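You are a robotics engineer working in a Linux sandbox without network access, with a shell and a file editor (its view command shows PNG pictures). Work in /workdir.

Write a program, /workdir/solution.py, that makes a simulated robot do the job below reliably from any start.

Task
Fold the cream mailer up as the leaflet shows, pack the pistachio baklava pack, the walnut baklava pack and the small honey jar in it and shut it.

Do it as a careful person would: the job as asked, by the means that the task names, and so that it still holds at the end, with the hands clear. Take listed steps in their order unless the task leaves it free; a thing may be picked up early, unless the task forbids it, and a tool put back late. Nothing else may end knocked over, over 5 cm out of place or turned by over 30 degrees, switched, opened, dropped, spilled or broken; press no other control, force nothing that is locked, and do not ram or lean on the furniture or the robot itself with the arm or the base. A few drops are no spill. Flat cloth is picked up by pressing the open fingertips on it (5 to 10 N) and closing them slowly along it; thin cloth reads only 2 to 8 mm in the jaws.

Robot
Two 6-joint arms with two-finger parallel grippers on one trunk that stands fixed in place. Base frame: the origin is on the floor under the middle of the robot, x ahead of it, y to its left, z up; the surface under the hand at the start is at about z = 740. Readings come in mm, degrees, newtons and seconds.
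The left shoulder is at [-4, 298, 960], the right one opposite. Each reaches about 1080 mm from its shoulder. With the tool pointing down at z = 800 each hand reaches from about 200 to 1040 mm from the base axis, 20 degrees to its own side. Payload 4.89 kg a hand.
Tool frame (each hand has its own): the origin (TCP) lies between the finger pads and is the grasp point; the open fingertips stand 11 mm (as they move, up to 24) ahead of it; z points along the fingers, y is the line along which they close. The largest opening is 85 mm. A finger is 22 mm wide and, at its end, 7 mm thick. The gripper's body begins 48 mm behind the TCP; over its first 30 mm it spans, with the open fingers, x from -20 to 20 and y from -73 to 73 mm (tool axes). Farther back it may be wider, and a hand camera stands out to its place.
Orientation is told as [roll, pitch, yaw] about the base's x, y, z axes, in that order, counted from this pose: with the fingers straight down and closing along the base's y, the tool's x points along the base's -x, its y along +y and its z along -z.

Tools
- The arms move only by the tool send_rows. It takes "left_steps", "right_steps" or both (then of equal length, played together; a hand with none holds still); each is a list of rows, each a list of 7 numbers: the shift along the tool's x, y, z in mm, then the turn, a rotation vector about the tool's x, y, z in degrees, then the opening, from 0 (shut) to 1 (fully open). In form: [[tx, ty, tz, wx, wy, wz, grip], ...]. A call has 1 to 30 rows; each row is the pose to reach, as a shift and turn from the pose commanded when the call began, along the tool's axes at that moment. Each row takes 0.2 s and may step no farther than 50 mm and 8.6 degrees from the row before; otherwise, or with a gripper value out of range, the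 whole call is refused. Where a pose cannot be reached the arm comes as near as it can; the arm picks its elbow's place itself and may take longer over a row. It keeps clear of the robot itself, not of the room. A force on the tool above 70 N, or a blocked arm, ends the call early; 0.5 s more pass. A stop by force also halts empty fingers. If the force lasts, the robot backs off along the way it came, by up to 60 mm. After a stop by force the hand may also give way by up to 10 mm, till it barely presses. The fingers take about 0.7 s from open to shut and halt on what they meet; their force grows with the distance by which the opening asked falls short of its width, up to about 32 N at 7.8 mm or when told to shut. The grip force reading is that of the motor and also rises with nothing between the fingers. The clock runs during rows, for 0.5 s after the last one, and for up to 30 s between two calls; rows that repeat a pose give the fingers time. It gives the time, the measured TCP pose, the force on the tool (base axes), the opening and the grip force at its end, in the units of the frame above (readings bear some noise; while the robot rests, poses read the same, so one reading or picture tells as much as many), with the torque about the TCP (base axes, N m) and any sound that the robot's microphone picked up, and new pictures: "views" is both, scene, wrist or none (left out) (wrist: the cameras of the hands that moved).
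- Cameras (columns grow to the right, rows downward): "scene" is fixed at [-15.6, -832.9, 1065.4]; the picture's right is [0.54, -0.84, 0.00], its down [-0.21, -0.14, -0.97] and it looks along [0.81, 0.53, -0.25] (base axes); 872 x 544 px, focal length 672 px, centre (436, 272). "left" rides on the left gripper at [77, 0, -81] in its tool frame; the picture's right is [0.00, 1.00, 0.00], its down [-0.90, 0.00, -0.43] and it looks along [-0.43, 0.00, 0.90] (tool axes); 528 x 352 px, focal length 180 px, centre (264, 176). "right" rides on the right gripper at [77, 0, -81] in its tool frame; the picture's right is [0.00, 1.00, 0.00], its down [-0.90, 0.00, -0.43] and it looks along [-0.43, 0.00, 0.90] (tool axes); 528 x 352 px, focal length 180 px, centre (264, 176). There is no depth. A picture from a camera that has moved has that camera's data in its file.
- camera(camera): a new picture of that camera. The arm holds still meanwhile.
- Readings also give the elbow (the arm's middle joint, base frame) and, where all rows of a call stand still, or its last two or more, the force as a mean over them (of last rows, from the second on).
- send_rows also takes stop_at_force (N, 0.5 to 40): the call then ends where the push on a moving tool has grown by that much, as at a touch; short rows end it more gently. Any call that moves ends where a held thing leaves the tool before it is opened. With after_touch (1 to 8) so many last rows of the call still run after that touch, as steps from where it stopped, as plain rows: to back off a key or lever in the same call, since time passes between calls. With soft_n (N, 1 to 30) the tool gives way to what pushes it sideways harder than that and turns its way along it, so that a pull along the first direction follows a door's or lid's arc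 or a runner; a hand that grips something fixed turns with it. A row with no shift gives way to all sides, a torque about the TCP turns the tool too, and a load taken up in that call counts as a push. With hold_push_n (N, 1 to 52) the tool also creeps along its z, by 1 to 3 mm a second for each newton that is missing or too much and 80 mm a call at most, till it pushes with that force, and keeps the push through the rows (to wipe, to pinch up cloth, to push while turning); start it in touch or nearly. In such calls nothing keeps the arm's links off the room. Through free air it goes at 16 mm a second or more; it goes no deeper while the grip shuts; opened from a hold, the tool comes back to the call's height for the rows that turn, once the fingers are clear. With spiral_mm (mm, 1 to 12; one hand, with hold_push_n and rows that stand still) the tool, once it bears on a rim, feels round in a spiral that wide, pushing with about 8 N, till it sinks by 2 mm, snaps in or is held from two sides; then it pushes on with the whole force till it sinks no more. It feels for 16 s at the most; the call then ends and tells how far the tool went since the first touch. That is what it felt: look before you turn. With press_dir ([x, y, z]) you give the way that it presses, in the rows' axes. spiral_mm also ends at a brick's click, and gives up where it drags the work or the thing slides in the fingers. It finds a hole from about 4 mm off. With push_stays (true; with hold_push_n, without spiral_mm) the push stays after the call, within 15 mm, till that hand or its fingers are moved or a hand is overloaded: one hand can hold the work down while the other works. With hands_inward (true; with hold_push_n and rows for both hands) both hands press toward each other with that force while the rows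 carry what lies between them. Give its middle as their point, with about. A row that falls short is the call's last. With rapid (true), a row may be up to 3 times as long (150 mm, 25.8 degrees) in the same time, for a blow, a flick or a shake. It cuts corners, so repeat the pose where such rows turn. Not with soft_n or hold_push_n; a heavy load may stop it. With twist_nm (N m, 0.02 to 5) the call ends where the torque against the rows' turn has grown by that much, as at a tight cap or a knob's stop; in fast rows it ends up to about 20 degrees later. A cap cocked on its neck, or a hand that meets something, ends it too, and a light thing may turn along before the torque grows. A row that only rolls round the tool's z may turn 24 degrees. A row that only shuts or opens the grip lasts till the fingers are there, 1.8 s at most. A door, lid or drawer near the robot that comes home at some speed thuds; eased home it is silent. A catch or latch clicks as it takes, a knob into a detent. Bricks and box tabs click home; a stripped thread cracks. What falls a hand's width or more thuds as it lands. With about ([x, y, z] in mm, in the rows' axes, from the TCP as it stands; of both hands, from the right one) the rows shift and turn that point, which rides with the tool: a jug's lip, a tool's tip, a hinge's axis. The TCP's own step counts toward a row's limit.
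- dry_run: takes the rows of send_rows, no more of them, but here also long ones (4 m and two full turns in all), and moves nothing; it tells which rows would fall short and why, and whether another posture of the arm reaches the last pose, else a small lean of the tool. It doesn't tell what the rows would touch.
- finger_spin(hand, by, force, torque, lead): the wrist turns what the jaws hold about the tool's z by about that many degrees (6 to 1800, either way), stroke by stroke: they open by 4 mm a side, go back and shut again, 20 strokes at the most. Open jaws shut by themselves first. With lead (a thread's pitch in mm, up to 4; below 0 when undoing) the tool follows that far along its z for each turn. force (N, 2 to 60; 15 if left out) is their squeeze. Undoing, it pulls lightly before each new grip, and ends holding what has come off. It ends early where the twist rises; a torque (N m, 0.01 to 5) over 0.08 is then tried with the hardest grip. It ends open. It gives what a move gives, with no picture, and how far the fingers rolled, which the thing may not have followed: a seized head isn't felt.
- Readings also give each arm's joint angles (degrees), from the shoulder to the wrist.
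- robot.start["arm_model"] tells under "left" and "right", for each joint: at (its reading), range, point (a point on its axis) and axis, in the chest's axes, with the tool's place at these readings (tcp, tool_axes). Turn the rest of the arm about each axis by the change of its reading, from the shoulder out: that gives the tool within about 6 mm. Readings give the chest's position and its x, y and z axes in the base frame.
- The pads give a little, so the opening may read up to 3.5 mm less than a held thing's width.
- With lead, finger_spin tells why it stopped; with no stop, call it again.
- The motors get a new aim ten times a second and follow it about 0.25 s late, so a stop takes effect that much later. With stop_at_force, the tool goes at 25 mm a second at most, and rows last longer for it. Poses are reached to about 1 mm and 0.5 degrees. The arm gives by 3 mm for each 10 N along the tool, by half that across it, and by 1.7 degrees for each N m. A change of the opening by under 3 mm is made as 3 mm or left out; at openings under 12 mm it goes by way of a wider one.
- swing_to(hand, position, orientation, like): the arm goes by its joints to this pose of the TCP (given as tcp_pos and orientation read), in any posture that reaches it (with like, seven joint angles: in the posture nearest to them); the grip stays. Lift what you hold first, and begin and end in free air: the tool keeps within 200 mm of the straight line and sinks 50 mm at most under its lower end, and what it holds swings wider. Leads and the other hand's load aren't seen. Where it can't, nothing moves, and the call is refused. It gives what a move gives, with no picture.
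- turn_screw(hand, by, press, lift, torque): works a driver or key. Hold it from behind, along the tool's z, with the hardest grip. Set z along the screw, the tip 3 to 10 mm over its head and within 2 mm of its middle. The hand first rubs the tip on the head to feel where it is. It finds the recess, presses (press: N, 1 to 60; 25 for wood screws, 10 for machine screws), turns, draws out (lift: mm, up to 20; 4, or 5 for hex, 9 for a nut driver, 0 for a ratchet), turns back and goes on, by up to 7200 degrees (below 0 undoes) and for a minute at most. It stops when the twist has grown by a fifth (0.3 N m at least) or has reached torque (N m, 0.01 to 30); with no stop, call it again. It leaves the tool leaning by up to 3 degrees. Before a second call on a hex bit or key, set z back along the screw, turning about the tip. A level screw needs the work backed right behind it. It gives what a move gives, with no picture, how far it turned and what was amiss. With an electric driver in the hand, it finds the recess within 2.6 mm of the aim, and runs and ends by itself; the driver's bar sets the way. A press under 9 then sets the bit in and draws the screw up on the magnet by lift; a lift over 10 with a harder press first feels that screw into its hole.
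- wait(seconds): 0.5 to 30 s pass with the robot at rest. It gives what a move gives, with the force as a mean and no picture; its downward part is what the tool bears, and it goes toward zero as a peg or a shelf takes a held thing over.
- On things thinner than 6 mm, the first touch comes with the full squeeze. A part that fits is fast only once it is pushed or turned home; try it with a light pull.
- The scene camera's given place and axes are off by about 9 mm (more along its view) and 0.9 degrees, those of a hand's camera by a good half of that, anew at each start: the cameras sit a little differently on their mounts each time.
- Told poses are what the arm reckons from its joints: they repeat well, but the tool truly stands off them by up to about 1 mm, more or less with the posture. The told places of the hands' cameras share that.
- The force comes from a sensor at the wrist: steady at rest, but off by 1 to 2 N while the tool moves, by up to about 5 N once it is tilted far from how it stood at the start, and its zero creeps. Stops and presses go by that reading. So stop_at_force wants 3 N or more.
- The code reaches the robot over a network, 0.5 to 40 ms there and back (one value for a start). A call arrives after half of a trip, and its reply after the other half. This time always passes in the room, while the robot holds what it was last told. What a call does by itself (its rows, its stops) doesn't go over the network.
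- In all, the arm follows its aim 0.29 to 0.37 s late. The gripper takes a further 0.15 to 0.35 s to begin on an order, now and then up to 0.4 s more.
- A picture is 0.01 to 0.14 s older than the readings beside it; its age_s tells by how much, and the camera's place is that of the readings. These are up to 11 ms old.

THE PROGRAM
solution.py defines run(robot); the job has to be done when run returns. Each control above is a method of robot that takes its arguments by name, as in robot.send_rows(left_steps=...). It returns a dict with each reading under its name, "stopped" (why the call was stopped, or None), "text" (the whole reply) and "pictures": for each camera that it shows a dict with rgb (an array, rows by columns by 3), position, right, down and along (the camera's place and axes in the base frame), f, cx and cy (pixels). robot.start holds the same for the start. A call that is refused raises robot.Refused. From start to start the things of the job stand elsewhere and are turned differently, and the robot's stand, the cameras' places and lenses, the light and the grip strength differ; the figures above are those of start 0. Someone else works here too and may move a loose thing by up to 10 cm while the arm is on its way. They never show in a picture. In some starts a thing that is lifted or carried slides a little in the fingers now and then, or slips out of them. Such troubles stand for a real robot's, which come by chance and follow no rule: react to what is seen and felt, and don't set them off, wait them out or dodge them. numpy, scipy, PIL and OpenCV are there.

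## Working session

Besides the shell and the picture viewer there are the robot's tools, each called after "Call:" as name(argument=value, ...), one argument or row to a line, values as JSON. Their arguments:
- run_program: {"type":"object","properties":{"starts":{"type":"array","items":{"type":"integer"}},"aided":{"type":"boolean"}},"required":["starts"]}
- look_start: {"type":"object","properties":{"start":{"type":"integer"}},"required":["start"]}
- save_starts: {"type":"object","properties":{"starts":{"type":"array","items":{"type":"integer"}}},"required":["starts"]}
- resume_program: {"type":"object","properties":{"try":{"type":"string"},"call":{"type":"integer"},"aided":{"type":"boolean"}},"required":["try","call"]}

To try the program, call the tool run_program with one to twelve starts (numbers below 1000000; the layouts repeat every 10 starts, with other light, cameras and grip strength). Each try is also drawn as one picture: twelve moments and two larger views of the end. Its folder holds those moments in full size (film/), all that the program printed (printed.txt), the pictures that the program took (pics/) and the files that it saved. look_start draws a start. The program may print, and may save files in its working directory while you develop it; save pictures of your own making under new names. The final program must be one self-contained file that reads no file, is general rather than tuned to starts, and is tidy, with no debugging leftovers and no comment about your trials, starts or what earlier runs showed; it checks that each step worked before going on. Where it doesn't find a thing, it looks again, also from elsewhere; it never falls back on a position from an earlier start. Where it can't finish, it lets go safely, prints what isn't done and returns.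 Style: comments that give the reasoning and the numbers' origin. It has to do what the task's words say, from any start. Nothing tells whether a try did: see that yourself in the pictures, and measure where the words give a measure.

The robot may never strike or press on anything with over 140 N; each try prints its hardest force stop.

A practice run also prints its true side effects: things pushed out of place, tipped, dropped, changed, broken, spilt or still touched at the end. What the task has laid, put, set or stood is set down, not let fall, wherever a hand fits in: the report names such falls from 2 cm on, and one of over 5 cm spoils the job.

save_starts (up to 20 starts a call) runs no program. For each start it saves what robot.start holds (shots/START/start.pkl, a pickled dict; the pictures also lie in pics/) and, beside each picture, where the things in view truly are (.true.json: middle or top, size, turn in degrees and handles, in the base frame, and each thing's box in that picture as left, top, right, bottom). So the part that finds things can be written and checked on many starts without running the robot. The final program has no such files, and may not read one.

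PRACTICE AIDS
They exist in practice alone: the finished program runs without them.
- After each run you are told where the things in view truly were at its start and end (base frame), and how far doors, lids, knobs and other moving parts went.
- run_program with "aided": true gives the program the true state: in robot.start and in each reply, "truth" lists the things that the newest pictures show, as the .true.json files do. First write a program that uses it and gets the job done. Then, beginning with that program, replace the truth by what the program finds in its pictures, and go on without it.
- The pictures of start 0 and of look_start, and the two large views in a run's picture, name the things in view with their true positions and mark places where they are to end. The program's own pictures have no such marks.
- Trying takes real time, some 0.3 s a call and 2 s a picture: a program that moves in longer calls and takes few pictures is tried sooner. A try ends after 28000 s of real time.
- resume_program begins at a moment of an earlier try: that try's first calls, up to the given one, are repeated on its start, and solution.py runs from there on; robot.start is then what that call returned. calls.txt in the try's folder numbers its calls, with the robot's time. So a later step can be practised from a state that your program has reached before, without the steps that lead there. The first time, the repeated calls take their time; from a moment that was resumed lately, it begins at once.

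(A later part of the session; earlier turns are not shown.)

```bash
cd /workdir && cat src/50_scene.py src/55_carry.py
```

```text
# ---------------------------------------------------------------- knowing the scene, getting about

def panel_points(corners):
    low, high = corners.min(0), corners.max(0)
    grid = np.stack(np.meshgrid(*(np.arange(a + 5, b, 10) for a, b in zip(low, high))), -1).reshape(-1, 2)
    points = np.vstack([corners, along_outline(corners, 6)[0], grid[depth_in(corners, grid) > 3]])
    return np.c_[points, np.full(len(points), CARD / 2)]


PANEL_POINTS = {name: panel_points(panel[3]) for name, panel in PANELS.items()}


def card_points(angles):
    frames = placed(angles)
    return np.vstack([points @ frames[name][0].T + frames[name][1] for name, points in PANEL_POINTS.items()])


def thing_points(name, pose):
    shape = THINGS[name][0]
    rim = along_outline(convex(shape[:, :2]), 8)[0]
    return on_table(pose, prism(np.vstack([rim, rim / 2]), shape[:, 2].max()))


def robot_points(hand, pose, gap):
    """Points on a hand and on the skin of its wrist and forearm."""
    ball = np.vstack([np.eye(3), -np.eye(3), BOX_CORNERS / np.sqrt(3)])
    skin = arm_points(hand, *pose)[2:, None] + (ARM_RADIUS - 10) * ball
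    return np.vstack([hand_points(*pose, gap), skin.reshape(-1, 3)])


def arm_room(hand, pose, obstacles):
    return min(obstacles.query(arm_points(hand, *pose), distance_upper_bound=200)[0].min(), 200) - ARM_RADIUS


# Camera places in the box frame, from which the floor, the walls and the lid all show.
EYES = np.array([(140, -195, 225), (90, -170, 300), (180, -170, 230), (60, -240, 240)], float)
HIGH_EYES = np.array([(25, -115, 300), (50, -140, 330), (90, -170, 300)], float)     # to see what is in it


def looking(hand, target, distance, tilt, spin):
    """Hand pose that has a point in the part of the picture that the fingers leave free."""
    toward = unit([-0.27, 0, 1])
    while True:
        tcp = target + 250 * Z
        for _ in range(3):
            R = with_spin(hand, tcp, leaning(target - SHOULDER[hand], tilt), spin)
            tcp = target - R @ (CAMERA_MOUNT + distance * toward)
        if stretch(hand, tcp, R) < FULL_STRETCH - 30 or tilt > 55:
            return tcp, R
        tilt += 4


class Scene:
    """What is known of the table, the mailer and the things, and how the hands get about in it."""

    def __init__(self, robot):
        self.arms = Arms(robot)
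        self.box = None         # the mailer's pose
        self.angles = {}        # its creases; none listed lie flat
        self.edge = None        # a pose on the table's edge
        self.things = {}        # name: pose, while it stands on the table
        self.surveyed = []      # views of the table before anything was moved
        self.home = dict(self.arms.aim)

    def in_base(self, side, tcp, R, box=None):
        """Base-frame pose of a right-hand pose in the box frame, mirrored to `side`."""
        box = self.box if box is None else box
        tcp, R = mirrored(side, tcp, R)
        return on_table(box, tcp), turn(Z, box[2]) @ R

    def standing(self, card=None, without=None):
        """Points on the things and on the mailer (or on `card` in its stead)."""
        if card is None:
            card = [] if self.box is None else on_table(self.box, card_points(self.angles))
        return np.vstack([np.reshape(card, (-1, 3))] + [thing_points(name, pose) for name, pose in self.things.items()
                                                        if name != without])

    def straying(self, hand, pose):
        """How far the forearm swings out beyond where it began, beside the table: furniture may stand there."""
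        start, now = (arm_points(hand, *p)[9:] - SHOULDER[hand] for p in (self.home[hand], pose))
        outward = unit(np.cross(Z, start[0])) * np.sign(SHOULDER[hand][1])
        now = now[np.linalg.norm(now[:, :2], axis=1) > 250]
        if self.edge is not None:
            now = now[relative(self.edge, now + SHOULDER[hand])[:, 1] < 0]
        return (now @ outward).max(initial=0)

    def clearance(self, hand, pose, gap, obstacles):
        """Room round the hand, its load and its arm at a pose; below 0 where the arm cannot reach it."""
        points, rooms = hand_points(*pose, gap), [arm_room(hand, pose, obstacles)]
        if self.arms.load[hand] is not None:
            load = pose[0] + self.arms.load[hand] @ pose[1].T
            points = np.vstack([points, load])
            # A load stays over the table, so that it would not fall to the floor.
            rooms += [obstacles.query(load)[0].min(), relative(self.edge, load)[:, 1].min() + 20]
        over = points[:, 2] - TABLE
        if self.edge is not None:
            over = np.maximum(over, -relative(self.edge, points)[:, 1])
        return min(*rooms, distance_to_hand(obstacles.data, *pose, gap), over.min(), 4 * spare_reach(hand, *pose))

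    def obstacles(self, hand):
        other = OTHER[hand]
        return cKDTree(np.vstack([self.standing(), robot_points(other, self.arms.pose(other), self.arms.opening[other])]))

    def free_way(self, hand, tcp, R, gap):
        """Corners of the shortest of some detours to a pose that keeps the hand clear."""
        arms, obstacles = self.arms, self.obstacles(hand)
        start, end = arms.aim[hand], (tcp, R)
        gaps = {arms.opening[hand], gap}
        allowed = max(self.straying(hand, start), self.straying(hand, end)) + 32

        def room(poses):
            return min(min(self.clearance(hand, pose, g, obstacles), allowed - self.straying(hand, pose))
                       for pose in poses for g in gaps)

        def eased(pose, up, back):
            homeward = unit((SHOULDER[hand] - pose[0]) * [1, 1, 0])
            return pose[0] + up * Z + back * homeward, pose[1]

        wanted = min(25, room([start, end]) - 2)
        best = (-1e9, None)
        for up, back in ((0, 0), (50, 0), (30, 60), (110, 30), (60, 140), (190, 70), (150, 200), (280, 130)):
            corners = [eased(start, up, back), eased(end, up, back), end] if up else [end]
            poses = [p for a, b in zip([start] + corners, corners) for p in blend(hand, a, b, 18)]
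            best = max(best, (room(poses), corners), key=first)
            if best[0] >= wanted:
                break
        if best[0] < min(wanted, 2):
            raise Trouble(f'the {hand} hand finds no free way')
        return [(*corner, gap) for corner in best[1]]

    def travel(self, hand, tcp, R, gap):
        """Take a hand to a pose, or as far as it gets before it loses its load."""
        for _ in range(3):
            self.arms.fly(hand, self.free_way(hand, tcp, R, gap), rest=2)
            if norm(self.arms.pose(hand)[0] - tcp) < 3 or self.arms.has_lost(hand):
                return
        raise Trouble(f'the {hand} hand does not get where it should')

    def look_at(self, spot, distance):
        """A view of a spot from the nearer hand, unless only the other one gets there without straying."""
        obstacles, options = cKDTree(self.standing()), []
        for hand, more, spin in product(HANDS, (0, 80), (0, 60, -60)):
            pose = looking(hand, spot, distance + more, 15, spin)
            if self.clearance(hand, pose, 85, obstacles) > 30:
                options.append(((self.straying(hand, pose) > 15, hand != self.near_hand(spot), more), hand, pose))
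        if not options:
            return []
        _, hand, pose = min(options, key=first)
        self.park(OTHER[hand])
        self.travel(hand, *pose, 85)
        return [self.arms.view(hand)]

    def park(self, hand):
        """Out of the other hand's way: high up and drawn back from the box toward its own shoulder."""
        work = self.home[hand][0] if self.box is None else self.box
        toward = np.r_[work[:2] - SHOULDER[hand][:2], 0]
        ahead = unit(toward)
        tcp = SHOULDER[hand] + np.clip(norm(toward) - 250, 350, 440) * ahead + 70 * Z
        self.travel(hand, tcp, with_spin(hand, tcp, leaning(ahead, 10), 0), 85)

    def spreads(self, doubted=()):
        """The creases that are free to move, and by how much they may fall short of what is noted."""
        rolled = [s for s in HAND_OF if self.angles.get(('inner', s), 0) > 70]
        locked = [(name, s) for s in rolled for name in ('outer', 'top', 'inner', 'front ear', 'back ear')]
        locked += ['back', 'front'] if len(rolled) == 2 else []
        return {name: max(angle + 10, 30) if name in doubted else 8 for name, angle in self.angles.items()
                if name in doubted or name not in locked}

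    def see_box(self, side, *doubted, eyes=EYES):
        """Look at the partly folded mailer from a front corner; note its pose and its folds."""
        hand = HAND_OF[side]
        for eye in eyes:
            R = axes_from([20, 10, 35] - eye, -Z) @ turn(Y, 18)
            pose = self.in_base(side, eye - R @ CAMERA_MOUNT, R)
            if self.clearance(hand, pose, 85, self.obstacles(hand)) < 15 or abs(spin_of(hand, *pose)) > 170:
                continue
            self.travel(hand, *pose, 85)
            view = self.arms.view(hand)
            fit = fit_mailer(view, self.box, self.angles, self.spreads(doubted))
            self.keep(hand, view, fit, doubted)     # dev
            if fit.match > 0.38:
                self.box, self.angles = fit.pose, dict(fit.angles)
                return view
        raise Trouble('the mailer is lost from sight')

    def near_hand(self, point):
        return min(HANDS, key=lambda hand: norm(point[:2] - SHOULDER[hand][:2]))

    # ------------------------------------------------------------ the first survey

    def spot_blank(self):
        """A rough pose of the flat blank: from the pictures at hand, else by looking about."""
        pictures = self.arms.robot.start['pictures']
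        found = [search_blank(self.arms.view(camera, pictures[camera]))
                 for camera in (*HANDS, 'scene') if camera in pictures]
        spots = [np.array([x, y, TABLE]) for x in (700, 900) for y in (0, -350, 350)]
        while True:
            for pose, _ in found:
                # Clutter matches up to 0.47, so it takes one good view or two that agree.
                if sum(match for other, match in found if norm(apart(pose, other) * [1, 1, 6]) < 90) > 0.55:
                    return pose
            if not spots:
                raise Trouble('the flat mailer is not to be seen')
            found += map(search_blank, self.look_at(spots.pop(0), 430))

    def see_blank(self, hand, distance=380, spin=0):
        """Look at the flat blank and note its pose; gives the view."""
        # A camera that is not yet trued up may be 15 mm off, so that less of the rim agrees.
        enough = 0.4 if self.arms.fix[hand].any() else 0.15
        for attempt in range(4):
            middle = on_table(self.box, 60 * Y)
            self.travel(hand, *looking(hand, middle, distance + 25 * attempt, 0, spin - 30 * attempt), 85)
            view = self.arms.view(hand)
            fit = fit_blank(view, self.box)
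            if fit[1] < 0.6:
                fit = max(fit, fit_blank(view, search_blank(view)[0]), key=last)
            if fit[1] > enough:
                self.box = fit[0]
                return view
        raise Trouble('the flat mailer is lost from sight')

    def survey(self):
        """Find the blank, true both hand cameras up on it, then find the edge and the things."""
        self.box = self.spot_blank()
        near = self.near_hand(self.box)
        seen = self.surveyed
        for hand in (OTHER[near], near):
            self.park(OTHER[hand])
            for _ in range(3):      # views that disagree mean that the blank was moved meanwhile
                views, poses = [], []
                for distance, spin in ((340, -65), (400, 0), (340, 65)):
                    views.append(self.see_blank(hand, distance, spin))
                    poses.append(self.box)
                fix, pose, misfit = calibrate(views, poses)
                if misfit < 0.45:
                    break
            else:
                raise Trouble(f'the {hand} camera gives no steady view of the mailer')
            self.arms.fix[hand], self.box = fix, pose
            seen += views
        self.edge = find_table_edge(seen, self.box)
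        if self.edge is None:
            raise Trouble("the table's edge is not to be seen")
        for name in THINGS:
            self.find(name, seen)

    def find(self, name, views=()):
        """Note a thing's pose: from the given views, else by looking along the table."""
        here = relative(self.edge, on_table(self.box, np.zeros(3)))[0]
        likely = 1 if name == JAR else -1
        spots = [on_table(self.edge, [here + side * x, y, 0])
                 for x, y in ((300, 150), (330, 330), (480, 150)) for side in (likely, -likely)]
        if name in self.things:
            spots.insert(0, on_table(self.things.pop(name), np.zeros(3)))
        while True:
            fits = [f for f in (find_thing(view, name, self.edge) for view in views) if f]
            if fits:
                self.things[name] = max(fits, key=last)[0]
                return self.things[name]
            if not spots:
                raise Trouble(f'the {name} is not to be seen')
            views = self.look_at(spots.pop(0), 330)


# ---------------------------------------------------------------- carrying things

# Leaning adds reach. Beyond 35 degrees the hand meets the box's front wall, beyond 45 the table.
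TILTS = (0, 10, 20, 28, 35, 45)
STAND_OFF = 100     # from here a thing shows whole between the open fingers


def best_way(there, back):
    """(margin, hand, hand pose at one place, at the other) for the hand and tilt that suit both best."""
    return max(((min(there[key][0], back[key][0]) - 0.3 * key[1], key[0], there[key][1], back[key][1])
                for key in there if key in back), key=first)


class Carrier(Scene):
    """Picking things up and setting them down."""

    origin = None       # the hand pose at which the thing in hand was picked up

    def margin(self, hand, pose, obstacles):
        """How well a gripping pose suits the arm, in mm; the fingers' own room counts fivefold."""
        tcp, R = pose
        margin = min(spare_reach(hand, tcp, R), spare_reach(hand, tcp + 90 * Z, R), 160 - abs(spin_of(hand, tcp, R)), 70)
        if margin > 0 and obstacles is not None:
            margin = min(margin, arm_room(hand, pose, obstacles), 5 * distance_to_hand(obstacles.data, *pose, 64))
        if margin > 0 and self.straying(hand, pose) > 15:
            margin *= 0.45
        return margin - 0.02 * abs(spin_of(hand, tcp, R))

    def ways(self, name, poses, tilts, level=0.0, obstacles=None):
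        """(hand, tilt): (margin, hand pose), for the best of some poses."""
        return {(hand, tilt): max(((self.margin(hand, grip, obstacles), grip)
                                   for grip in (holding(name, pose, tilt, level) for pose in poses)), key=first)
                for hand in HANDS for tilt in tilts}

    def ways_on_table(self, name, pose, card=None):
        yaws = range(0, 360, 30) if name == JAR else (90, 270)      # a pack fits the jaws only across
        return self.ways(name, [pose + [0, 0, yaw] for yaw in yaws], TILTS, 0, cKDTree(self.standing(card, name)))

    def ways_in_box(self, name, box, side):
        """Packs go in lengthwise from front to back, leaning away from the lid; the jar is held across."""
        x, yaws, tilts = (JAR_X, (90, 270), TILTS[:2]) if name == JAR else (PACK_PLACES[name][0], (0,), TILTS[:-1])
        spot = on_table(box, [side * x, 0, 0])[:2]
        return self.ways(name, [np.r_[spot, box[2] + yaw] for yaw in yaws], tilts, CARD)

    def bare(self, points):
        """Whether the survey's pictures show nothing but table at these points."""
        for view in sorted(self.surveyed, key=lambda view: norm(view.eye - points.mean(0))):
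            if view.shows(view.project(points), 2).all():
                return looks_like_table(view, points, self.edge)
        return False

    def draw_aside(self, name, goal):
        """Slide a thing that cannot be gripped to where it can, with the fingertips on its top."""
        pose, height = self.things[name], THINGS[name][0][:, 2].max()
        obstacles = cKDTree(self.standing(without=name))
        shifts = [np.r_[turn(Z, a)[:2, 0] * d, 0] for d in (40, 75, 110, 150, 200) for a in range(0, 360, 30)]

        def free(shift):
            swept = np.vstack([thing_points(name, pose + u * shift) for u in (0.4, 0.7, 1)])
            return obstacles.query(swept)[0].min() > 10 and relative(self.edge, swept)[:, 1].min() > 10

        margin, shift = max(((min(best_way(self.ways_on_table(name, pose + shift), goal)[0], 35) - 0.03 * norm(shift), shift)
                             for shift in shifts if free(shift)), key=first, default=(-1, None))
        top, options = on_table(pose, height * Z), []
        for hand in HANDS:
            for lean, spin in product((10, 25, 40, 55), (0, 90, -90)):
                R = with_spin(hand, top, leaning(top - SHOULDER[hand], lean), spin)
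                tcp = fingertip_on(top, -Z, R)
                if margin > 0:
                    room = min(self.clearance(hand, (tcp + by, R), 0, obstacles) for by in (0 * Z, 40 * Z, shift))
                    share = 0.45 if self.straying(hand, (tcp, R)) > 15 else 1
                    options.append((min(room, 20) * share - 0.05 * lean, hand, tcp, R))
        room, hand, tcp, R = max(options, key=first, default=(-1, None, None, None))
        if room < 0:
            raise Trouble(f'the {name} is out of reach')
        print('  draw', name, hand, shift, margin, room)        # dev
        self.park(OTHER[hand])
        self.travel(hand, tcp + 35 * Z, R, 0)
        self.arms.move(hand, [(tcp + 2 * Z, R)], 15)
        self.arms.press(hand, 11)       # the reading of a leaning hand may be 5 N off
        self.arms.move(hand, [(self.arms.aim[hand][0] + shift, R)], 8, 2,
                       hold_push_n=11, press_dir=(R.T @ -Z).tolist())
        self.arms.shift(hand, 40 * Z)
        self.things[name] = pose + shift
        self.find(name)

    def pick_up(self, name, goal):
        """Grip a thing and lift it; gives the hand, and its pose for setting the thing down."""
        for _ in range(8):
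            margin, hand, grip, place = best_way(self.ways_on_table(name, self.things[name]), goal)
            print('  pick', name, hand, margin, grip[1][:, 2])      # dev
            if margin < -4:
                self.draw_aside(name, goal)
            elif self.lift(name, hand, *grip):
                return hand, place
        raise Trouble(f'the {name} cannot be picked up')

    def lift(self, name, hand, tcp, R):
        """One try at a grip; if it fails, the thing's pose is noted anew."""
        arms, before = self.arms, self.things[name]
        self.park(OTHER[hand])
        self.travel(hand, tcp - STAND_OFF * R[:, 2], R, 85)
        seen = find_thing(arms.view(hand), name, self.edge, before)
        if seen is None:
            self.find(name)
            return False
        self.things[name] = pose = seen[0]
        change = np.r_[pose[:2] - before[:2], 0 if name == JAR else wrap(pose[2] - before[2], 180)]
        print('  seen', seen, change)       # dev
        if norm(change) > 10:       # moved meanwhile: the grip has to be chosen anew
            return False
        tcp, R = on_table(before + change, relative(before, tcp)), turn(Z, change[2]) @ R
        if not (arms.move(hand, [(tcp - 45 * R[:, 2], R, 64)], 25)['stopped']
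                or arms.move(hand, [(tcp, R)], 5, stop_at_force=8)['stopped']):
            arms.move(hand, [(tcp, R, WIDTH[name] - 7)], rest=3)
            print('  gap', arms.gap(hand), arms.readings[hand + '_finger_force'])       # dev
            if abs(arms.gap(hand) - WIDTH[name]) < 4:
                arms.load[hand] = (thing_points(name, pose) - tcp) @ R
                arms.move(hand, [(tcp + 8 * Z, R), (tcp + 40 * Z, R)], 12, rest=2)
                if arms.grips(hand):
                    self.origin = tcp, R
                    del self.things[name]
                    return True
        self.let_go(hand, 64)
        self.find(name)
        return False

    def let_go(self, hand, gap):
        self.arms.load[hand] = None
        self.arms.move(hand, [(*self.arms.aim[hand], gap)], rest=2)
        self.arms.shift(hand, 75 * Z)

    def set_down(self, hand, name, tcp, R, over):
        """Carry a thing to `over` mm above its place and lower it till it stands; tells if it got there.

        Where it is let go, or lost on the way, is noted as its pose.
        """
        arms = self.arms
        self.travel(hand, tcp + over * Z, R, arms.opening[hand])
        self.held(hand, name, tcp, R)       # dev
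        if arms.grips(hand):
            arms.move(hand, [(tcp + 12 * Z, R)], 5, stop_at_force=6)
        if arms.grips(hand) and arms.pose(hand)[0][2] < tcp[2] + 18:
            arms.move(hand, [(tcp - 4 * Z, R)], 3, stop_at_force=4)
        print('  down', arms.pose(hand)[0] - tcp, arms.force(hand))     # dev
        if arms.grips(hand) and arms.pose(hand)[0][2] > tcp[2] + 18:      # something is in the way
            arms.move(hand, [(tcp + over * Z, R)], 12)
            if norm(tcp - self.origin[0]) < 1:
                raise Trouble(f'the {name} finds no place to stand')
            self.set_down(hand, name, *self.origin, 40)
            return False
        held = arms.grips(hand)
        self.things[name] = np.r_[arms.pose(hand)[0][:2], 0]
        self.let_go(hand, WIDTH[name] + 7)
        return held
```

```bash
cd /workdir && sed -n 1,260p src/60_job.py
```

```text
# ---------------------------------------------------------------- the job

class Job(Carrier):
    """The leaflet's steps, the packing and the shutting."""

    def __init__(self, robot):
        super().__init__(robot)
        self.side = 1           # the side from which the back wall is raised; the other hand faces the front
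        self.holder = None      # the side whose hand is pinning the card down
        self.folding_place = self.packing_place = None
        self.swept = None       # points of the table that the work will pass over
        self.contents = {}      # name: pose in the box

    def work(self, side, poses, gap=0, stride=12.0, **options):
        """Lead a hand through right-hand poses in the box frame, mirrored to its `side`."""
        return self.arms.move(HAND_OF[side], [(*self.in_base(side, *p[:2]), p[2] if len(p) > 2 else gap)
                                              for p in poses], stride, **options)

    def approach(self, side, pose, offset, gap=0):
        """Travel to a stand-off `offset` (box frame) from a pose."""
        self.travel(HAND_OF[side], *self.in_base(side, pose[0] + offset, pose[1]), gap)

    def leave(self, side, offset):
        self.arms.shift(HAND_OF[side], turn(Z, self.box[2]) @ (np.array(offset) * [side, 1, 1]))

    def edge_y(self, x=0.0):
        """Where the table's edge passes under the box frame's line at x."""
        a, b = relative(self.box, on_table(self.edge, [[0, 0, 0], [100, 0, 0]]))
        return a[1] + (x - a[0]) * (b[1] - a[1]) / (b[0] - a[0])

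    # ------------------------------------------------------------ to the table's edge

    def choose_place(self, places, poses, start, angles):
        """The (place, side) that leaves the arms most reach and the things most room.

        `places` are (pose, cost), `poses` gives the hands' poses there for a side. Also gives the
        points low over the table that the card and the hands will sweep.
        """
        things = cKDTree(np.vstack([thing_points(*item) for item in self.things.items()])[:, :2])
        card, options = card_points(angles), []
        card = card[card[:, 2] < 50][::3]
        for (place, cost), side in product(places, poses):
            grips = [(HAND_OF[s], self.in_base(s, *pose[:2], place)) for s, pose in poses[side]]
            spare = min(spare_reach(hand, *pose) for hand, pose in grips)
            if spare > -20:
                hands = np.vstack([hand_points(*pose, 0) for _, pose in grips])
                swept = np.vstack([hands[hands[:, 2] < TABLE + 50]] + [on_table(p, card) for p in glide(start, place, 8)[1:]])[:, :2]
                room = min(things.query(swept, distance_upper_bound=40)[0].min(), 40)
                options.append((min(spare, 30) + 0.15 * min(spare, 70) + 0.6 * min(room, 25) - cost, place, side, swept, spare, room))
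        if not options:
            raise Trouble('the arms reach no place to work at')
        print('place', max(options, key=first)[1:3], max(options, key=first)[4:])      # dev
        return max(options, key=first)[1:4]

    def choose_places(self):
        """Where to fold (at the table's edge) and where to pack and shut (wholly on the table)."""
        def by_edge(x, y, yaw=0):
            return np.r_[on_table(self.edge, [x, y, 0])[:2], self.edge[2] + yaw]

        here = relative(self.edge, on_table(self.box, np.zeros(3)))[0]
        places = [(by_edge(here + x, -EDGE_Y), 0.01 * abs(x)) for x in range(-200, 201, 10)]
        poses = {side: folding_poses(side) for side in HAND_OF}
        self.folding_place, self.side, swept = self.choose_place(places, poses, self.box, {})
        here = relative(self.edge, on_table(self.folding_place, np.zeros(3)))[0]
        places = [(by_edge(here + x, 20 + abs(turn(Z, yaw)[1]) @ [OUTER_X, WALL_Y, 0], yaw), 0.03 * abs(x) + 0.1 * abs(yaw))
                  for x in range(-60, 61, 20) for yaw in range(-50, 51, 5)]
        self.packing_place, _, more = self.choose_place(places, {self.side: packing_poses(self.side)}, self.folding_place, UPRIGHT)
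        self.swept = cKDTree(np.vstack([swept, more]))

    def readiness(self, name, pose):
        """The least margin for leaving a thing at a pose until it is packed."""
        box = self.packing_place
        room = self.swept.query(thing_points(name, pose)[:, :2])[0].min()
        if room < 12:
            return -1
        return best_way(self.ways_on_table(name, pose, on_table(box, card_points(UPRIGHT))),
                        self.ways_in_box(name, box, self.side))[0]

    def ready_place(self, name):
        """A free spot beside the work, well within the reach of a hand that can also bring the thing there."""
        spots = [on_table(self.folding_place, [x, y, 0]) for x in range(-460, 461, 20) for y in range(20, 281, 20)]
        others = cKDTree(self.standing(without=name)[:, :2])
        radius = np.linalg.norm(THINGS[name][0][:, :2], axis=1).max()
        spots = [p for p in spots if self.swept.query(p[:2])[0] > radius + 25 and others.query(p[:2])[0] > radius + 35
                 and relative(self.edge, p)[1] > radius + 20]

        def merit(spot):        # hands reach best between 450 and 750 mm from their shoulders
            off = min(abs(norm((spot - SHOULDER[hand])[:2]) - 600) for hand in HANDS)
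            return -max(off, 150) - 0.3 * norm(spot[:2] - self.packing_place[:2])

        now = self.ways_on_table(name, self.things[name])
        hand = max(now, key=lambda key: now[key][0])[0]
        for spot in sorted(spots, key=merit, reverse=True):
            if self.bare(spot + np.vstack([np.c_[CIRCLE * r, 0 * CIRCLE[:, 0]] for r in np.arange(10, radius + 40, 12)])):
                pose = np.r_[spot[:2], np.degrees(np.arctan2(*(spot - SHOULDER[hand])[1::-1]))]
                goal = self.ways_on_table(name, pose)
                if max(way[0] for key, way in goal.items() if key[0] == hand) > 25 and self.readiness(name, pose) > 25:
                    return pose, goal
        raise Trouble(f'there is no place to put the {name} ready')

    def put_things_ready(self):
        """While the card still lies flat, move what is in its way or would be cut off by the upright lid."""
        for name in THINGS:
            for _ in range(4):
                print('ready?', name, self.readiness(name, self.things[name]))      # dev
                if self.readiness(name, self.things[name]) > 12:
                    break
                pose, goal = self.ready_place(name)
                print('  to', pose, relative(self.folding_place, on_table(pose, 0 * Z)))     # dev
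                hand, place = self.pick_up(name, goal)
                self.set_down(hand, name, *place, 40)
                self.find(name, [self.arms.view(hand)])

    def slide_blank(self, target):
        """Slide and turn the flat blank under both fingertips, watching it follow."""
        arms, hand = self.arms, self.near_hand(target)
        side = 1 if hand == 'right' else -1
        self.park(OTHER[hand])
        # On the narrow side panels the table resists a turn less than the fingers' span can
        # give. Both fingertips must bear, so the hand leans only about their line.
        R = axes_from(leaning(Y, 8), -Y)
        pose = fingertip_on(np.array([TOP_X + 3, 12, CARD + 1]), -Z, R, 85), R
        self.approach(side, pose, 30 * Z, 85)
        self.work(side, [pose], 85, 15)
        arms.press(hand, 12)
        for _ in range(7):
            change = apart(self.box, target)
            if norm(change[:2]) < 1.5 and abs(change[2]) < 0.6:
                break
            tcp, R = arms.aim[hand]
            grasp = relative(self.box, tcp)
            ahead = change * [1.2, 1.2, 1]      # the card slips and lags by about a quarter
            way = [(on_table(self.box + u * ahead, grasp), turn(Z, u * ahead[2]) @ R)
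                   for u in np.linspace(0, 1, 5)[1:]]
            arms.move(hand, way, 8, rest=2, hold_push_n=12, press_dir=(R.T @ -Z).tolist(), push_stays=True)
            view = arms.view(hand)
            if self.angles:
                self.box, _, _, agreed = fit_mailer(view, self.box + 0.75 * ahead, self.angles, self.spreads(), 9, [0])
            else:
                self.box, agreed = max((fit_blank(view, self.box + share * ahead) for share in (0.6, 0.75, 0.9)),
                                       key=last)
            if agreed < 0.1:
                break
        arms.shift(hand, 40 * Z)
        if self.angles:
            self.see_box(side)
        else:
            self.see_blank(hand)

    def bring_to_edge(self, nearer=4, farther=4):
        """Flat card gives a finger no hold, so its front is slid out over the table's edge."""
        for _ in range(5):
            off = [self.edge_y(x) - EDGE_Y for x in (-150, 150)]
            print('edge', np.array(off))     # dev
            if -nearer < min(off) and max(off) < farther and norm((self.box - self.folding_place)[:2]) < 25:
                return
            self.slide_blank(self.folding_place)
        raise Trouble("the mailer is not at the table's edge")

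    # ------------------------------------------------------------ steps 2 to 5: the walls

    def hold(self, side, pose, newtons):
        """Bear on the card with shut fingers; tells whether they got there without meeting anything."""
        self.approach(side, pose, -120 * pose[1][:, 2])
        self.work(side, [(pose[0] + Z, pose[1])], stride=5, stop_at_force=8)
        self.holder = side
        arrived = norm(self.arms.pose(HAND_OF[side])[0] - self.in_base(side, *pose)[0]) < 8
        if arrived:
            self.arms.press(HAND_OF[side], newtons)
        return arrived

    def release(self):
        """Take the holding hand's load off straight up, so as not to drag the card, then back out."""
        if self.holder is not None:
            hand, self.holder = HAND_OF[self.holder], None
            tcp, R = self.arms.aim[hand]
            self.arms.fly(hand, [(tcp + k * Z, R) for k in (3, 6, 10)] + [(tcp + 20 * Z - 110 * R[:, 2], R)], 30)

    def pin_floor(self, side, pose=FLOOR_HOLD):
        """Have one hand press on the floor, as a crease takes ten times the mailer's weight."""
        for _ in range(4):
            hand = HAND_OF[side]
            if (self.holder == side and self.arms.force(hand)[2] > 20
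                    and norm(self.arms.pose(hand)[0] - self.in_base(side, *pose)[0]) < 14):
                return
            self.release()
            self.hold(side, pose, 31)
            self.see_box(-side)
        raise Trouble('the mailer cannot be held down')

    def overbend(self, side, keys, name, start):
        """Push a wall over and let it come back; tells whether that went without a jolt.

        Hand and wall give by some 13 degrees. From 130 on the ears bear on the side panels,
        which jolts the holding hand unless it goes slowly.
        """
        jolts = self.arms.jolts
        self.work(side, [pushing(keys, name, a) for a in np.r_[np.linspace(start, 121, 17), 124:164:1.5]])
        self.arms.wait(10)      # a crease held this long comes back 8 degrees less
        self.note('  peak')
        self.work(side, [pushing(keys, name, a) for a in np.linspace(157, 68, 12)])
        return self.arms.jolts == jolts

    def raise_back_wall(self):
        side, arms = self.side, self.arms
        self.bring_to_edge()
        edge, under = self.edge_y(), pushing(BACK_KEYS, 'back', 42)
        tilts = np.arange(0, max(38 - self.angles.get('back', 0), 1), 4)
        self.approach(side, under, [110, 10, 40])
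        self.approach(-side, see_saw(edge, 0), [0, -10, 25], 85)
        self.work(-side, [see_saw(edge, tilt) for tilt in tilts], 85, 6, rest=1)
        self.work(side, [(under[0] + [70, 10, 5], under[1]), under], rest=1)
        self.work(-side, [see_saw(edge, tilt - 6) for tilt in tilts[::-1]], 85, 6)
        arms.press(HAND_OF[-side], 28)
        self.holder = -side
        self.note('held')
        smooth = self.overbend(side, BACK_KEYS, 'back', 46)
        self.leave(side, [90, 30, 60])
        self.release()
        self.angles.update({'back': 85, 'lid': -8, 'tuck': 0, ('wing', side): 8, ('wing', -side): 0,
                            ('back ear', 1): -17, ('back ear', -1): -17})
        self.see_box(side, 'back')
        return smooth and self.angles['back'] > 76

    def raise_front_wall(self):
        side = self.side
        self.bring_to_edge(9, 9)
        self.pin_floor(side, FRONT_HOLD)
        under = pushing(FRONT_KEYS, 'front', -20)
        self.approach(-side, under, [0, -35, -5])
        self.work(-side, [under])
        smooth = self.overbend(-side, FRONT_KEYS, 'front', -10)
        self.leave(-side, [0, -50, 50])
        self.angles.update({'front': 88, ('front ear', 1): -27, ('front ear', -1): -27})
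        self.see_box(-side, 'front')
        self.release()
        return smooth and self.angles['front'] > 83

    def fold_ear(self, side, name):
        """Sweep an ear round with a fingertip; from 165 degrees it comes back to about 92."""
        self.pin_floor(-side)
        entry = round_ear(name, EAR_KEYS[name][0][0])
        self.approach(side, entry, -55 * entry[1][:, 2])
        self.work(side, [round_ear(name, a) for a in np.linspace(EAR_KEYS[name][0][0], 148, 19)])
        self.arms.wait(2)
        tcp, R = round_ear(name, 58)
        self.work(side, [round_ear(name, a) for a in np.linspace(138, 58, 7)] + [(tcp - 100 * R[:, 2], R)], stride=20)
        self.angles[name, side] = 91
        self.see_box(side, (name, side))
        return self.angles[name, side] > 75

    def right_wall(self, side, name):
        """A crease stays wherever it is left within some 15 degrees, so a push sets a wall upright."""
        way = [pushing(WALL_KEYS[name], name, a) for a in (58, 70, 80, 88, 95)]
        away = [90, 30, 60] if name == 'back' else [0, -15, 50]
        self.approach(side, way[0], away)
        self.work(side, way, rest=2)
        self.work(side, way[-2::-1])
```

```bash
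cd /workdir && sed -n 260,500p src/60_job.py
```

```text
        self.work(side, way[-2::-1])
        self.leave(side, away)
        self.angles[name] = 89

    def roll_side(self, side):
        """Raise a side wall, roll it over the ears and press it till both its tabs click."""
        self.pin_floor(-side)
        if side == self.side:       # the first side's top strip then keeps both walls upright
            for name in WALL_KEYS:
                self.right_wall(side, name)
            self.see_box(side)
            self.pin_floor(-side)
        clicks = self.arms.clicks
        self.approach(side, SIDE_LIFT[0], [-10, -35, 10], 85)
        self.work(side, SIDE_LIFT + SIDE_OVER + SIDE_DOWN, stride=8)
        self.work(side, SIDE_PINCH, stride=3, rest=4)
        self.note('pinched %.1f' % self.arms.gap(HAND_OF[side]))
        tcp, R, gap = jaws(75, 30, 8, 13, 20)
        self.work(side, [(tcp, R)], gap, rest=2)
        self.work(side, [(tcp - 85 * R[:, 2], R, gap), (STRIP_PRESS[0] + 10 * Z, STRIP_PRESS[1]), STRIP_PRESS], stride=20)
        self.arms.press(HAND_OF[side], 24, 11)
        self.leave(side, [0, 0, 40])
        chain = [(name, side) for name in ('outer', 'top', 'inner')]
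        self.angles.update(dict.fromkeys(chain + [(name, side) for name in EAR_KEYS], 90))
        if self.arms.clicks >= clicks + 2:
            self.see_box(side)
            return True
        self.angles.update({chain[1]: 40, chain[2]: 62})        # how they spring back if the tabs missed
        self.see_box(side, chain[0])
        if self.angles[chain[0]] > 82:
            self.angles.update(dict.fromkeys(chain, 90))
        return self.angles[chain[0]] > 82

    def fold_up(self):
        side = self.side
        insist('the back wall does not stand', self.raise_back_wall)
        self.mark('back')       # dev
        insist('the front wall does not stand', self.raise_front_wall)
        self.mark('front')      # dev
        for s, name in product((-side, side), EAR_KEYS):
            insist(f'a {name} is not folded in', self.fold_ear, s, name)
        self.mark('ears')       # dev
        for s in (side, -side):
            insist('a side wall does not lock', self.roll_side, s)
        self.release()

    # ------------------------------------------------------------ packing

    def move_box(self):
        """Draw the box by a side wall from the table's edge to where it is packed."""
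        hand = HAND_OF[self.side]
        self.park(OTHER[hand])
        self.approach(self.side, WALL_GRIP, 60 * Z, WALL_GRIP[2])
        if not self.work(self.side, [WALL_GRIP], stride=5, stop_at_force=8)['stopped']:
            self.work(self.side, [(*WALL_GRIP[:2], 4)], rest=4)
            if self.arms.grips(hand):
                way = [self.in_base(self.side, *WALL_GRIP[:2], box) for box in glide(self.box, self.packing_place, 10)]
                self.arms.move(hand, way, 8, rest=2)
                self.box = self.packing_place
        self.let_go(hand, WALL_GRIP[2])
        self.see_box(self.side)
        return self.in_place()

    def in_place(self):
        return norm(apart(self.box, self.packing_place) * [1, 1, 3]) < 30

    def see_inside(self, name):
        """A thing's pose in the box frame, mirrored as the hand poses are, or None if it is not in the box."""
        expected = np.r_[on_table(self.box, [self.side * JAR_X, 0, 0])[:2], 0]
        for skip in range(2):
            view = self.see_box(self.side, eyes=HIGH_EYES[skip:])
            seen = find_thing(view, name, self.edge, expected, CARD)
            self.inside(name, view, seen)       # dev
            if seen is not None:
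                x, y, _ = relative(self.box, on_table(seen[0], np.zeros(3)))
                if abs(x) < WING_X and abs(y) < WALL_Y:
                    return np.array([self.side * x, y, wrap(seen[0][2] - self.box[2] - 90, 180)])
        return None

    def put_in(self, name):
        if not self.in_place():
            insist('the box is not where it can be packed', self.move_box)
        hand, place = self.pick_up(name, self.ways_in_box(name, self.box, self.side))
        self.set_down(hand, name, *place, 80)
        lost_at = self.things.pop(name)
        self.park(HAND_OF[-self.side])
        self.contents[name] = self.see_inside(name)
        if self.contents[name] is None:
            self.things[name] = lost_at
            self.find(name)
        return self.contents[name] is not None

    def nudge(self, name):
        """Push a pack aside along the floor; the light box may follow by a few mm."""
        side, (x, _, yaw), goal = self.side, self.contents[name], PACK_PLACES[name][1]
        entry = nudging(x + 7 + 11 * abs(np.tan(np.radians(yaw))))
        self.approach(side, entry, 65 * Z, entry[2])
        if not self.work(side, [entry], stride=5, stop_at_force=8)['stopped']:
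            self.work(side, [nudging(goal)], stride=5, rest=2)
            self.work(side, [nudging(goal + 4)])
        self.leave(side, 70 * Z)
        seen = self.see_inside(name)
        if seen is not None:
            self.contents[name] = seen
        return self.contents[name][0] < goal + 10

    def pack(self, name):
        insist(f'the {name} is not in the box', self.put_in, name)
        if name != JAR:
            insist(f'the {name} leaves no room for the rest', self.nudge, name)

    # ------------------------------------------------------------ steps 6 and 7: wings, tuck and lid

    def together(self, poses, gaps):
        """Lead both hands through mirrored poses, one row each."""
        gaps = np.broadcast_to(gaps, len(poses))
        self.arms.play({hand: [(*self.in_base(side, *pose), gap) for pose, gap in zip(poses, gaps)]
                        for side, hand in HAND_OF.items()})

    def fold_wings(self):
        """The least push slides the box, so the hands grip a wing each and bend them against each other."""
        path = [on_wing(*row) for row in finely(WING_PATH, 5)]
        tcp, R = astride_wing(5, self.angles['lid'])
        for side in HAND_OF:
            self.approach(side, (tcp, R), -45 * R[:, 2], 50)
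        self.together([(tcp - back * R[:, 2], R) for back in (30, 15, 0, 0)], 50)
        self.together([(p, R) for p in np.linspace(tcp, path[0][0], 8)] + path[:1] * 3,
                      np.r_[np.linspace(46, 14, 8), 0, 0, 0])
        self.note('gripped %.1f %.1f' % (self.arms.gap('left'), self.arms.gap('right')))
        if not all(CARD - 1.5 < self.arms.gap(hand) < CARD + 6 for hand in HANDS):
            self.together(path[:1] * 3 + [(path[0][0] - back * R[:, 2], R) for back in (20, 40, 60)], 50)
            self.see_box(self.side, 'lid', ('wing', 1), ('wing', -1))
            return False
        self.together(path[1:] + path[-1:], 0)
        self.note('wings')
        self.angles.update({'lid': 50, ('wing', 1): 88, ('wing', -1): 88})
        return True

    def leave_wing(self, side):
        tcp, R = on_wing(*WING_PATH[-1])
        self.work(side, [(tcp, R)], 32, rest=2)
        self.work(side, [(tcp - 50 * R[:, 2], R), (tcp - 75 * R[:, 2] + 65 * X, R)], 32, 15)

    def lower_lid(self):
        """The lid would spring open, so one hand keeps its wing till the other bears on the lid."""
        side = self.side
        self.leave_wing(-side)
        self.approach(-side, on_lid(48), [0, 12, 14])
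        self.work(-side, [on_lid(48)], rest=1)
        self.leave_wing(side)
        self.work(-side, [on_lid(a) for a in range(52, 89, 4)], rest=1)
        self.angles['lid'] = 88
        if not self.hold(side, LID_HOLD, 7):
            raise Trouble('the lid does not come down')
        self.leave(-side, 25 * Z)
        self.note('lowered')

    def bend_tuck(self):
        side = self.side
        self.approach(-side, TUCK_OVER_WALL[0], 10 * Z)
        self.work(-side, TUCK_OVER_WALL[:16], rest=3)
        self.note('bend')
        self.work(-side, TUCK_OVER_WALL[16:], rest=1)
        self.leave(-side, [0, -45, 10])
        self.leave(side, [0, 25, 35])
        self.holder = None
        self.angles.update({'lid': 69, 'tuck': 25})
        self.see_box(side, 'lid', 'tuck')

    def crease_tuck(self):
        side = self.side
        self.approach(side, BACK_STOP, [10, 25, 25])
        self.work(side, [BACK_STOP], rest=1)
        toggle = tuck_toggle(self.angles)
        self.approach(-side, toggle[0], [0, -10, 0])
        self.work(-side, toggle[:6], stride=5, rest=5)
        self.note('toggle')
        self.work(-side, toggle[6:], stride=7)
        self.angles.update({'lid': 44, 'tuck': 62})
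        self.see_box(-side, 'lid', 'tuck')
        return self.angles['lid'] < 55 and self.angles['tuck'] > 48

    def tuck_in(self):
        """Steer the tuck in behind the front wall and press the lid home."""
        side = self.side
        insist('the tuck is not bent in', self.crease_tuck)
        path = [on_tuck(*row, 25, 28) for row in finely(TUCK_PATH, 6)]
        self.approach(-side, path[0], [0, -5, 5])
        self.work(-side, path, stride=4, rest=1)
        self.note('tucked')
        tcp, R = path[-1]
        self.work(-side, [(tcp - y * Y, R) for y in (5, 10, 15, 25)] + [(tcp - 25 * Y + 50 * Z, R)])
        self.leave(side, [20, 30, 60])
        self.work(-side, [on_lid(58)], stride=20)
        self.work(-side, [on_lid(a) for a in np.linspace(61, 90, 12)], rest=1)
        self.arms.press(HAND_OF[-side], 10, 10)
        self.leave(-side, 60 * Z)
        self.angles.update({'lid': 90, 'tuck': 88})
        self.see_box(side, 'lid', 'tuck')
        return self.angles['lid'] > 84 and self.angles['tuck'] > 78

    def shut(self):
        if not self.in_place():
            insist('the box is not where it can be shut', self.move_box)
        insist('the wings cannot be gripped', self.fold_wings)
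        self.lower_lid()
        self.bend_tuck()
        self.mark('bent')       # dev
        insist('the lid does not stay shut', self.tuck_in)


def insist(failure, step, *arguments):
    """Try a step, which tells whether it worked, up to three times."""
    if not any(step(*arguments) for _ in range(3)):
        raise Trouble(failure)


def glide(start, end, count):
    """Poses on the table along a straight slide."""
    return start + np.outer(np.linspace(0, 1, count), apart(start, end))


def folding_poses(side):
    """(hand's side, pose) for the most stretched and lowest poses at the table's edge."""
    tcp, R = pushing(BACK_KEYS, 'back', 42)
    poses = [(side, (tcp + [x, x / 7, 0], R)) for x in (0, 35, 70)] + [(side, pushing(BACK_KEYS, 'back', 60))]
    poses += [(-side, see_saw(EDGE_Y, tilt)) for tilt in (0, 36)]
    tcp, R = round_ear('back ear', 58)
    return poses + [(s, pose) for s in (1, -1)
                    for pose in (FLOOR_HOLD, SIDE_LIFT[0], round_ear('back ear', -50), (tcp - 100 * R[:, 2], R))]


def packing_poses(side):
    """The same for packing and shutting."""
    poses = [(side, pose) for pose in (WALL_GRIP, nudging(-52), BACK_STOP)]
    poses += [(-side, pose) for pose in (tuck_toggle({})[5], on_tuck(*TUCK_PATH[1], 25, 28), on_lid(48))]
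    return poses + [(s, pose) for s in (1, -1) for pose in (astride_wing(5, -10), on_wing(*WING_PATH[-1]))]
```

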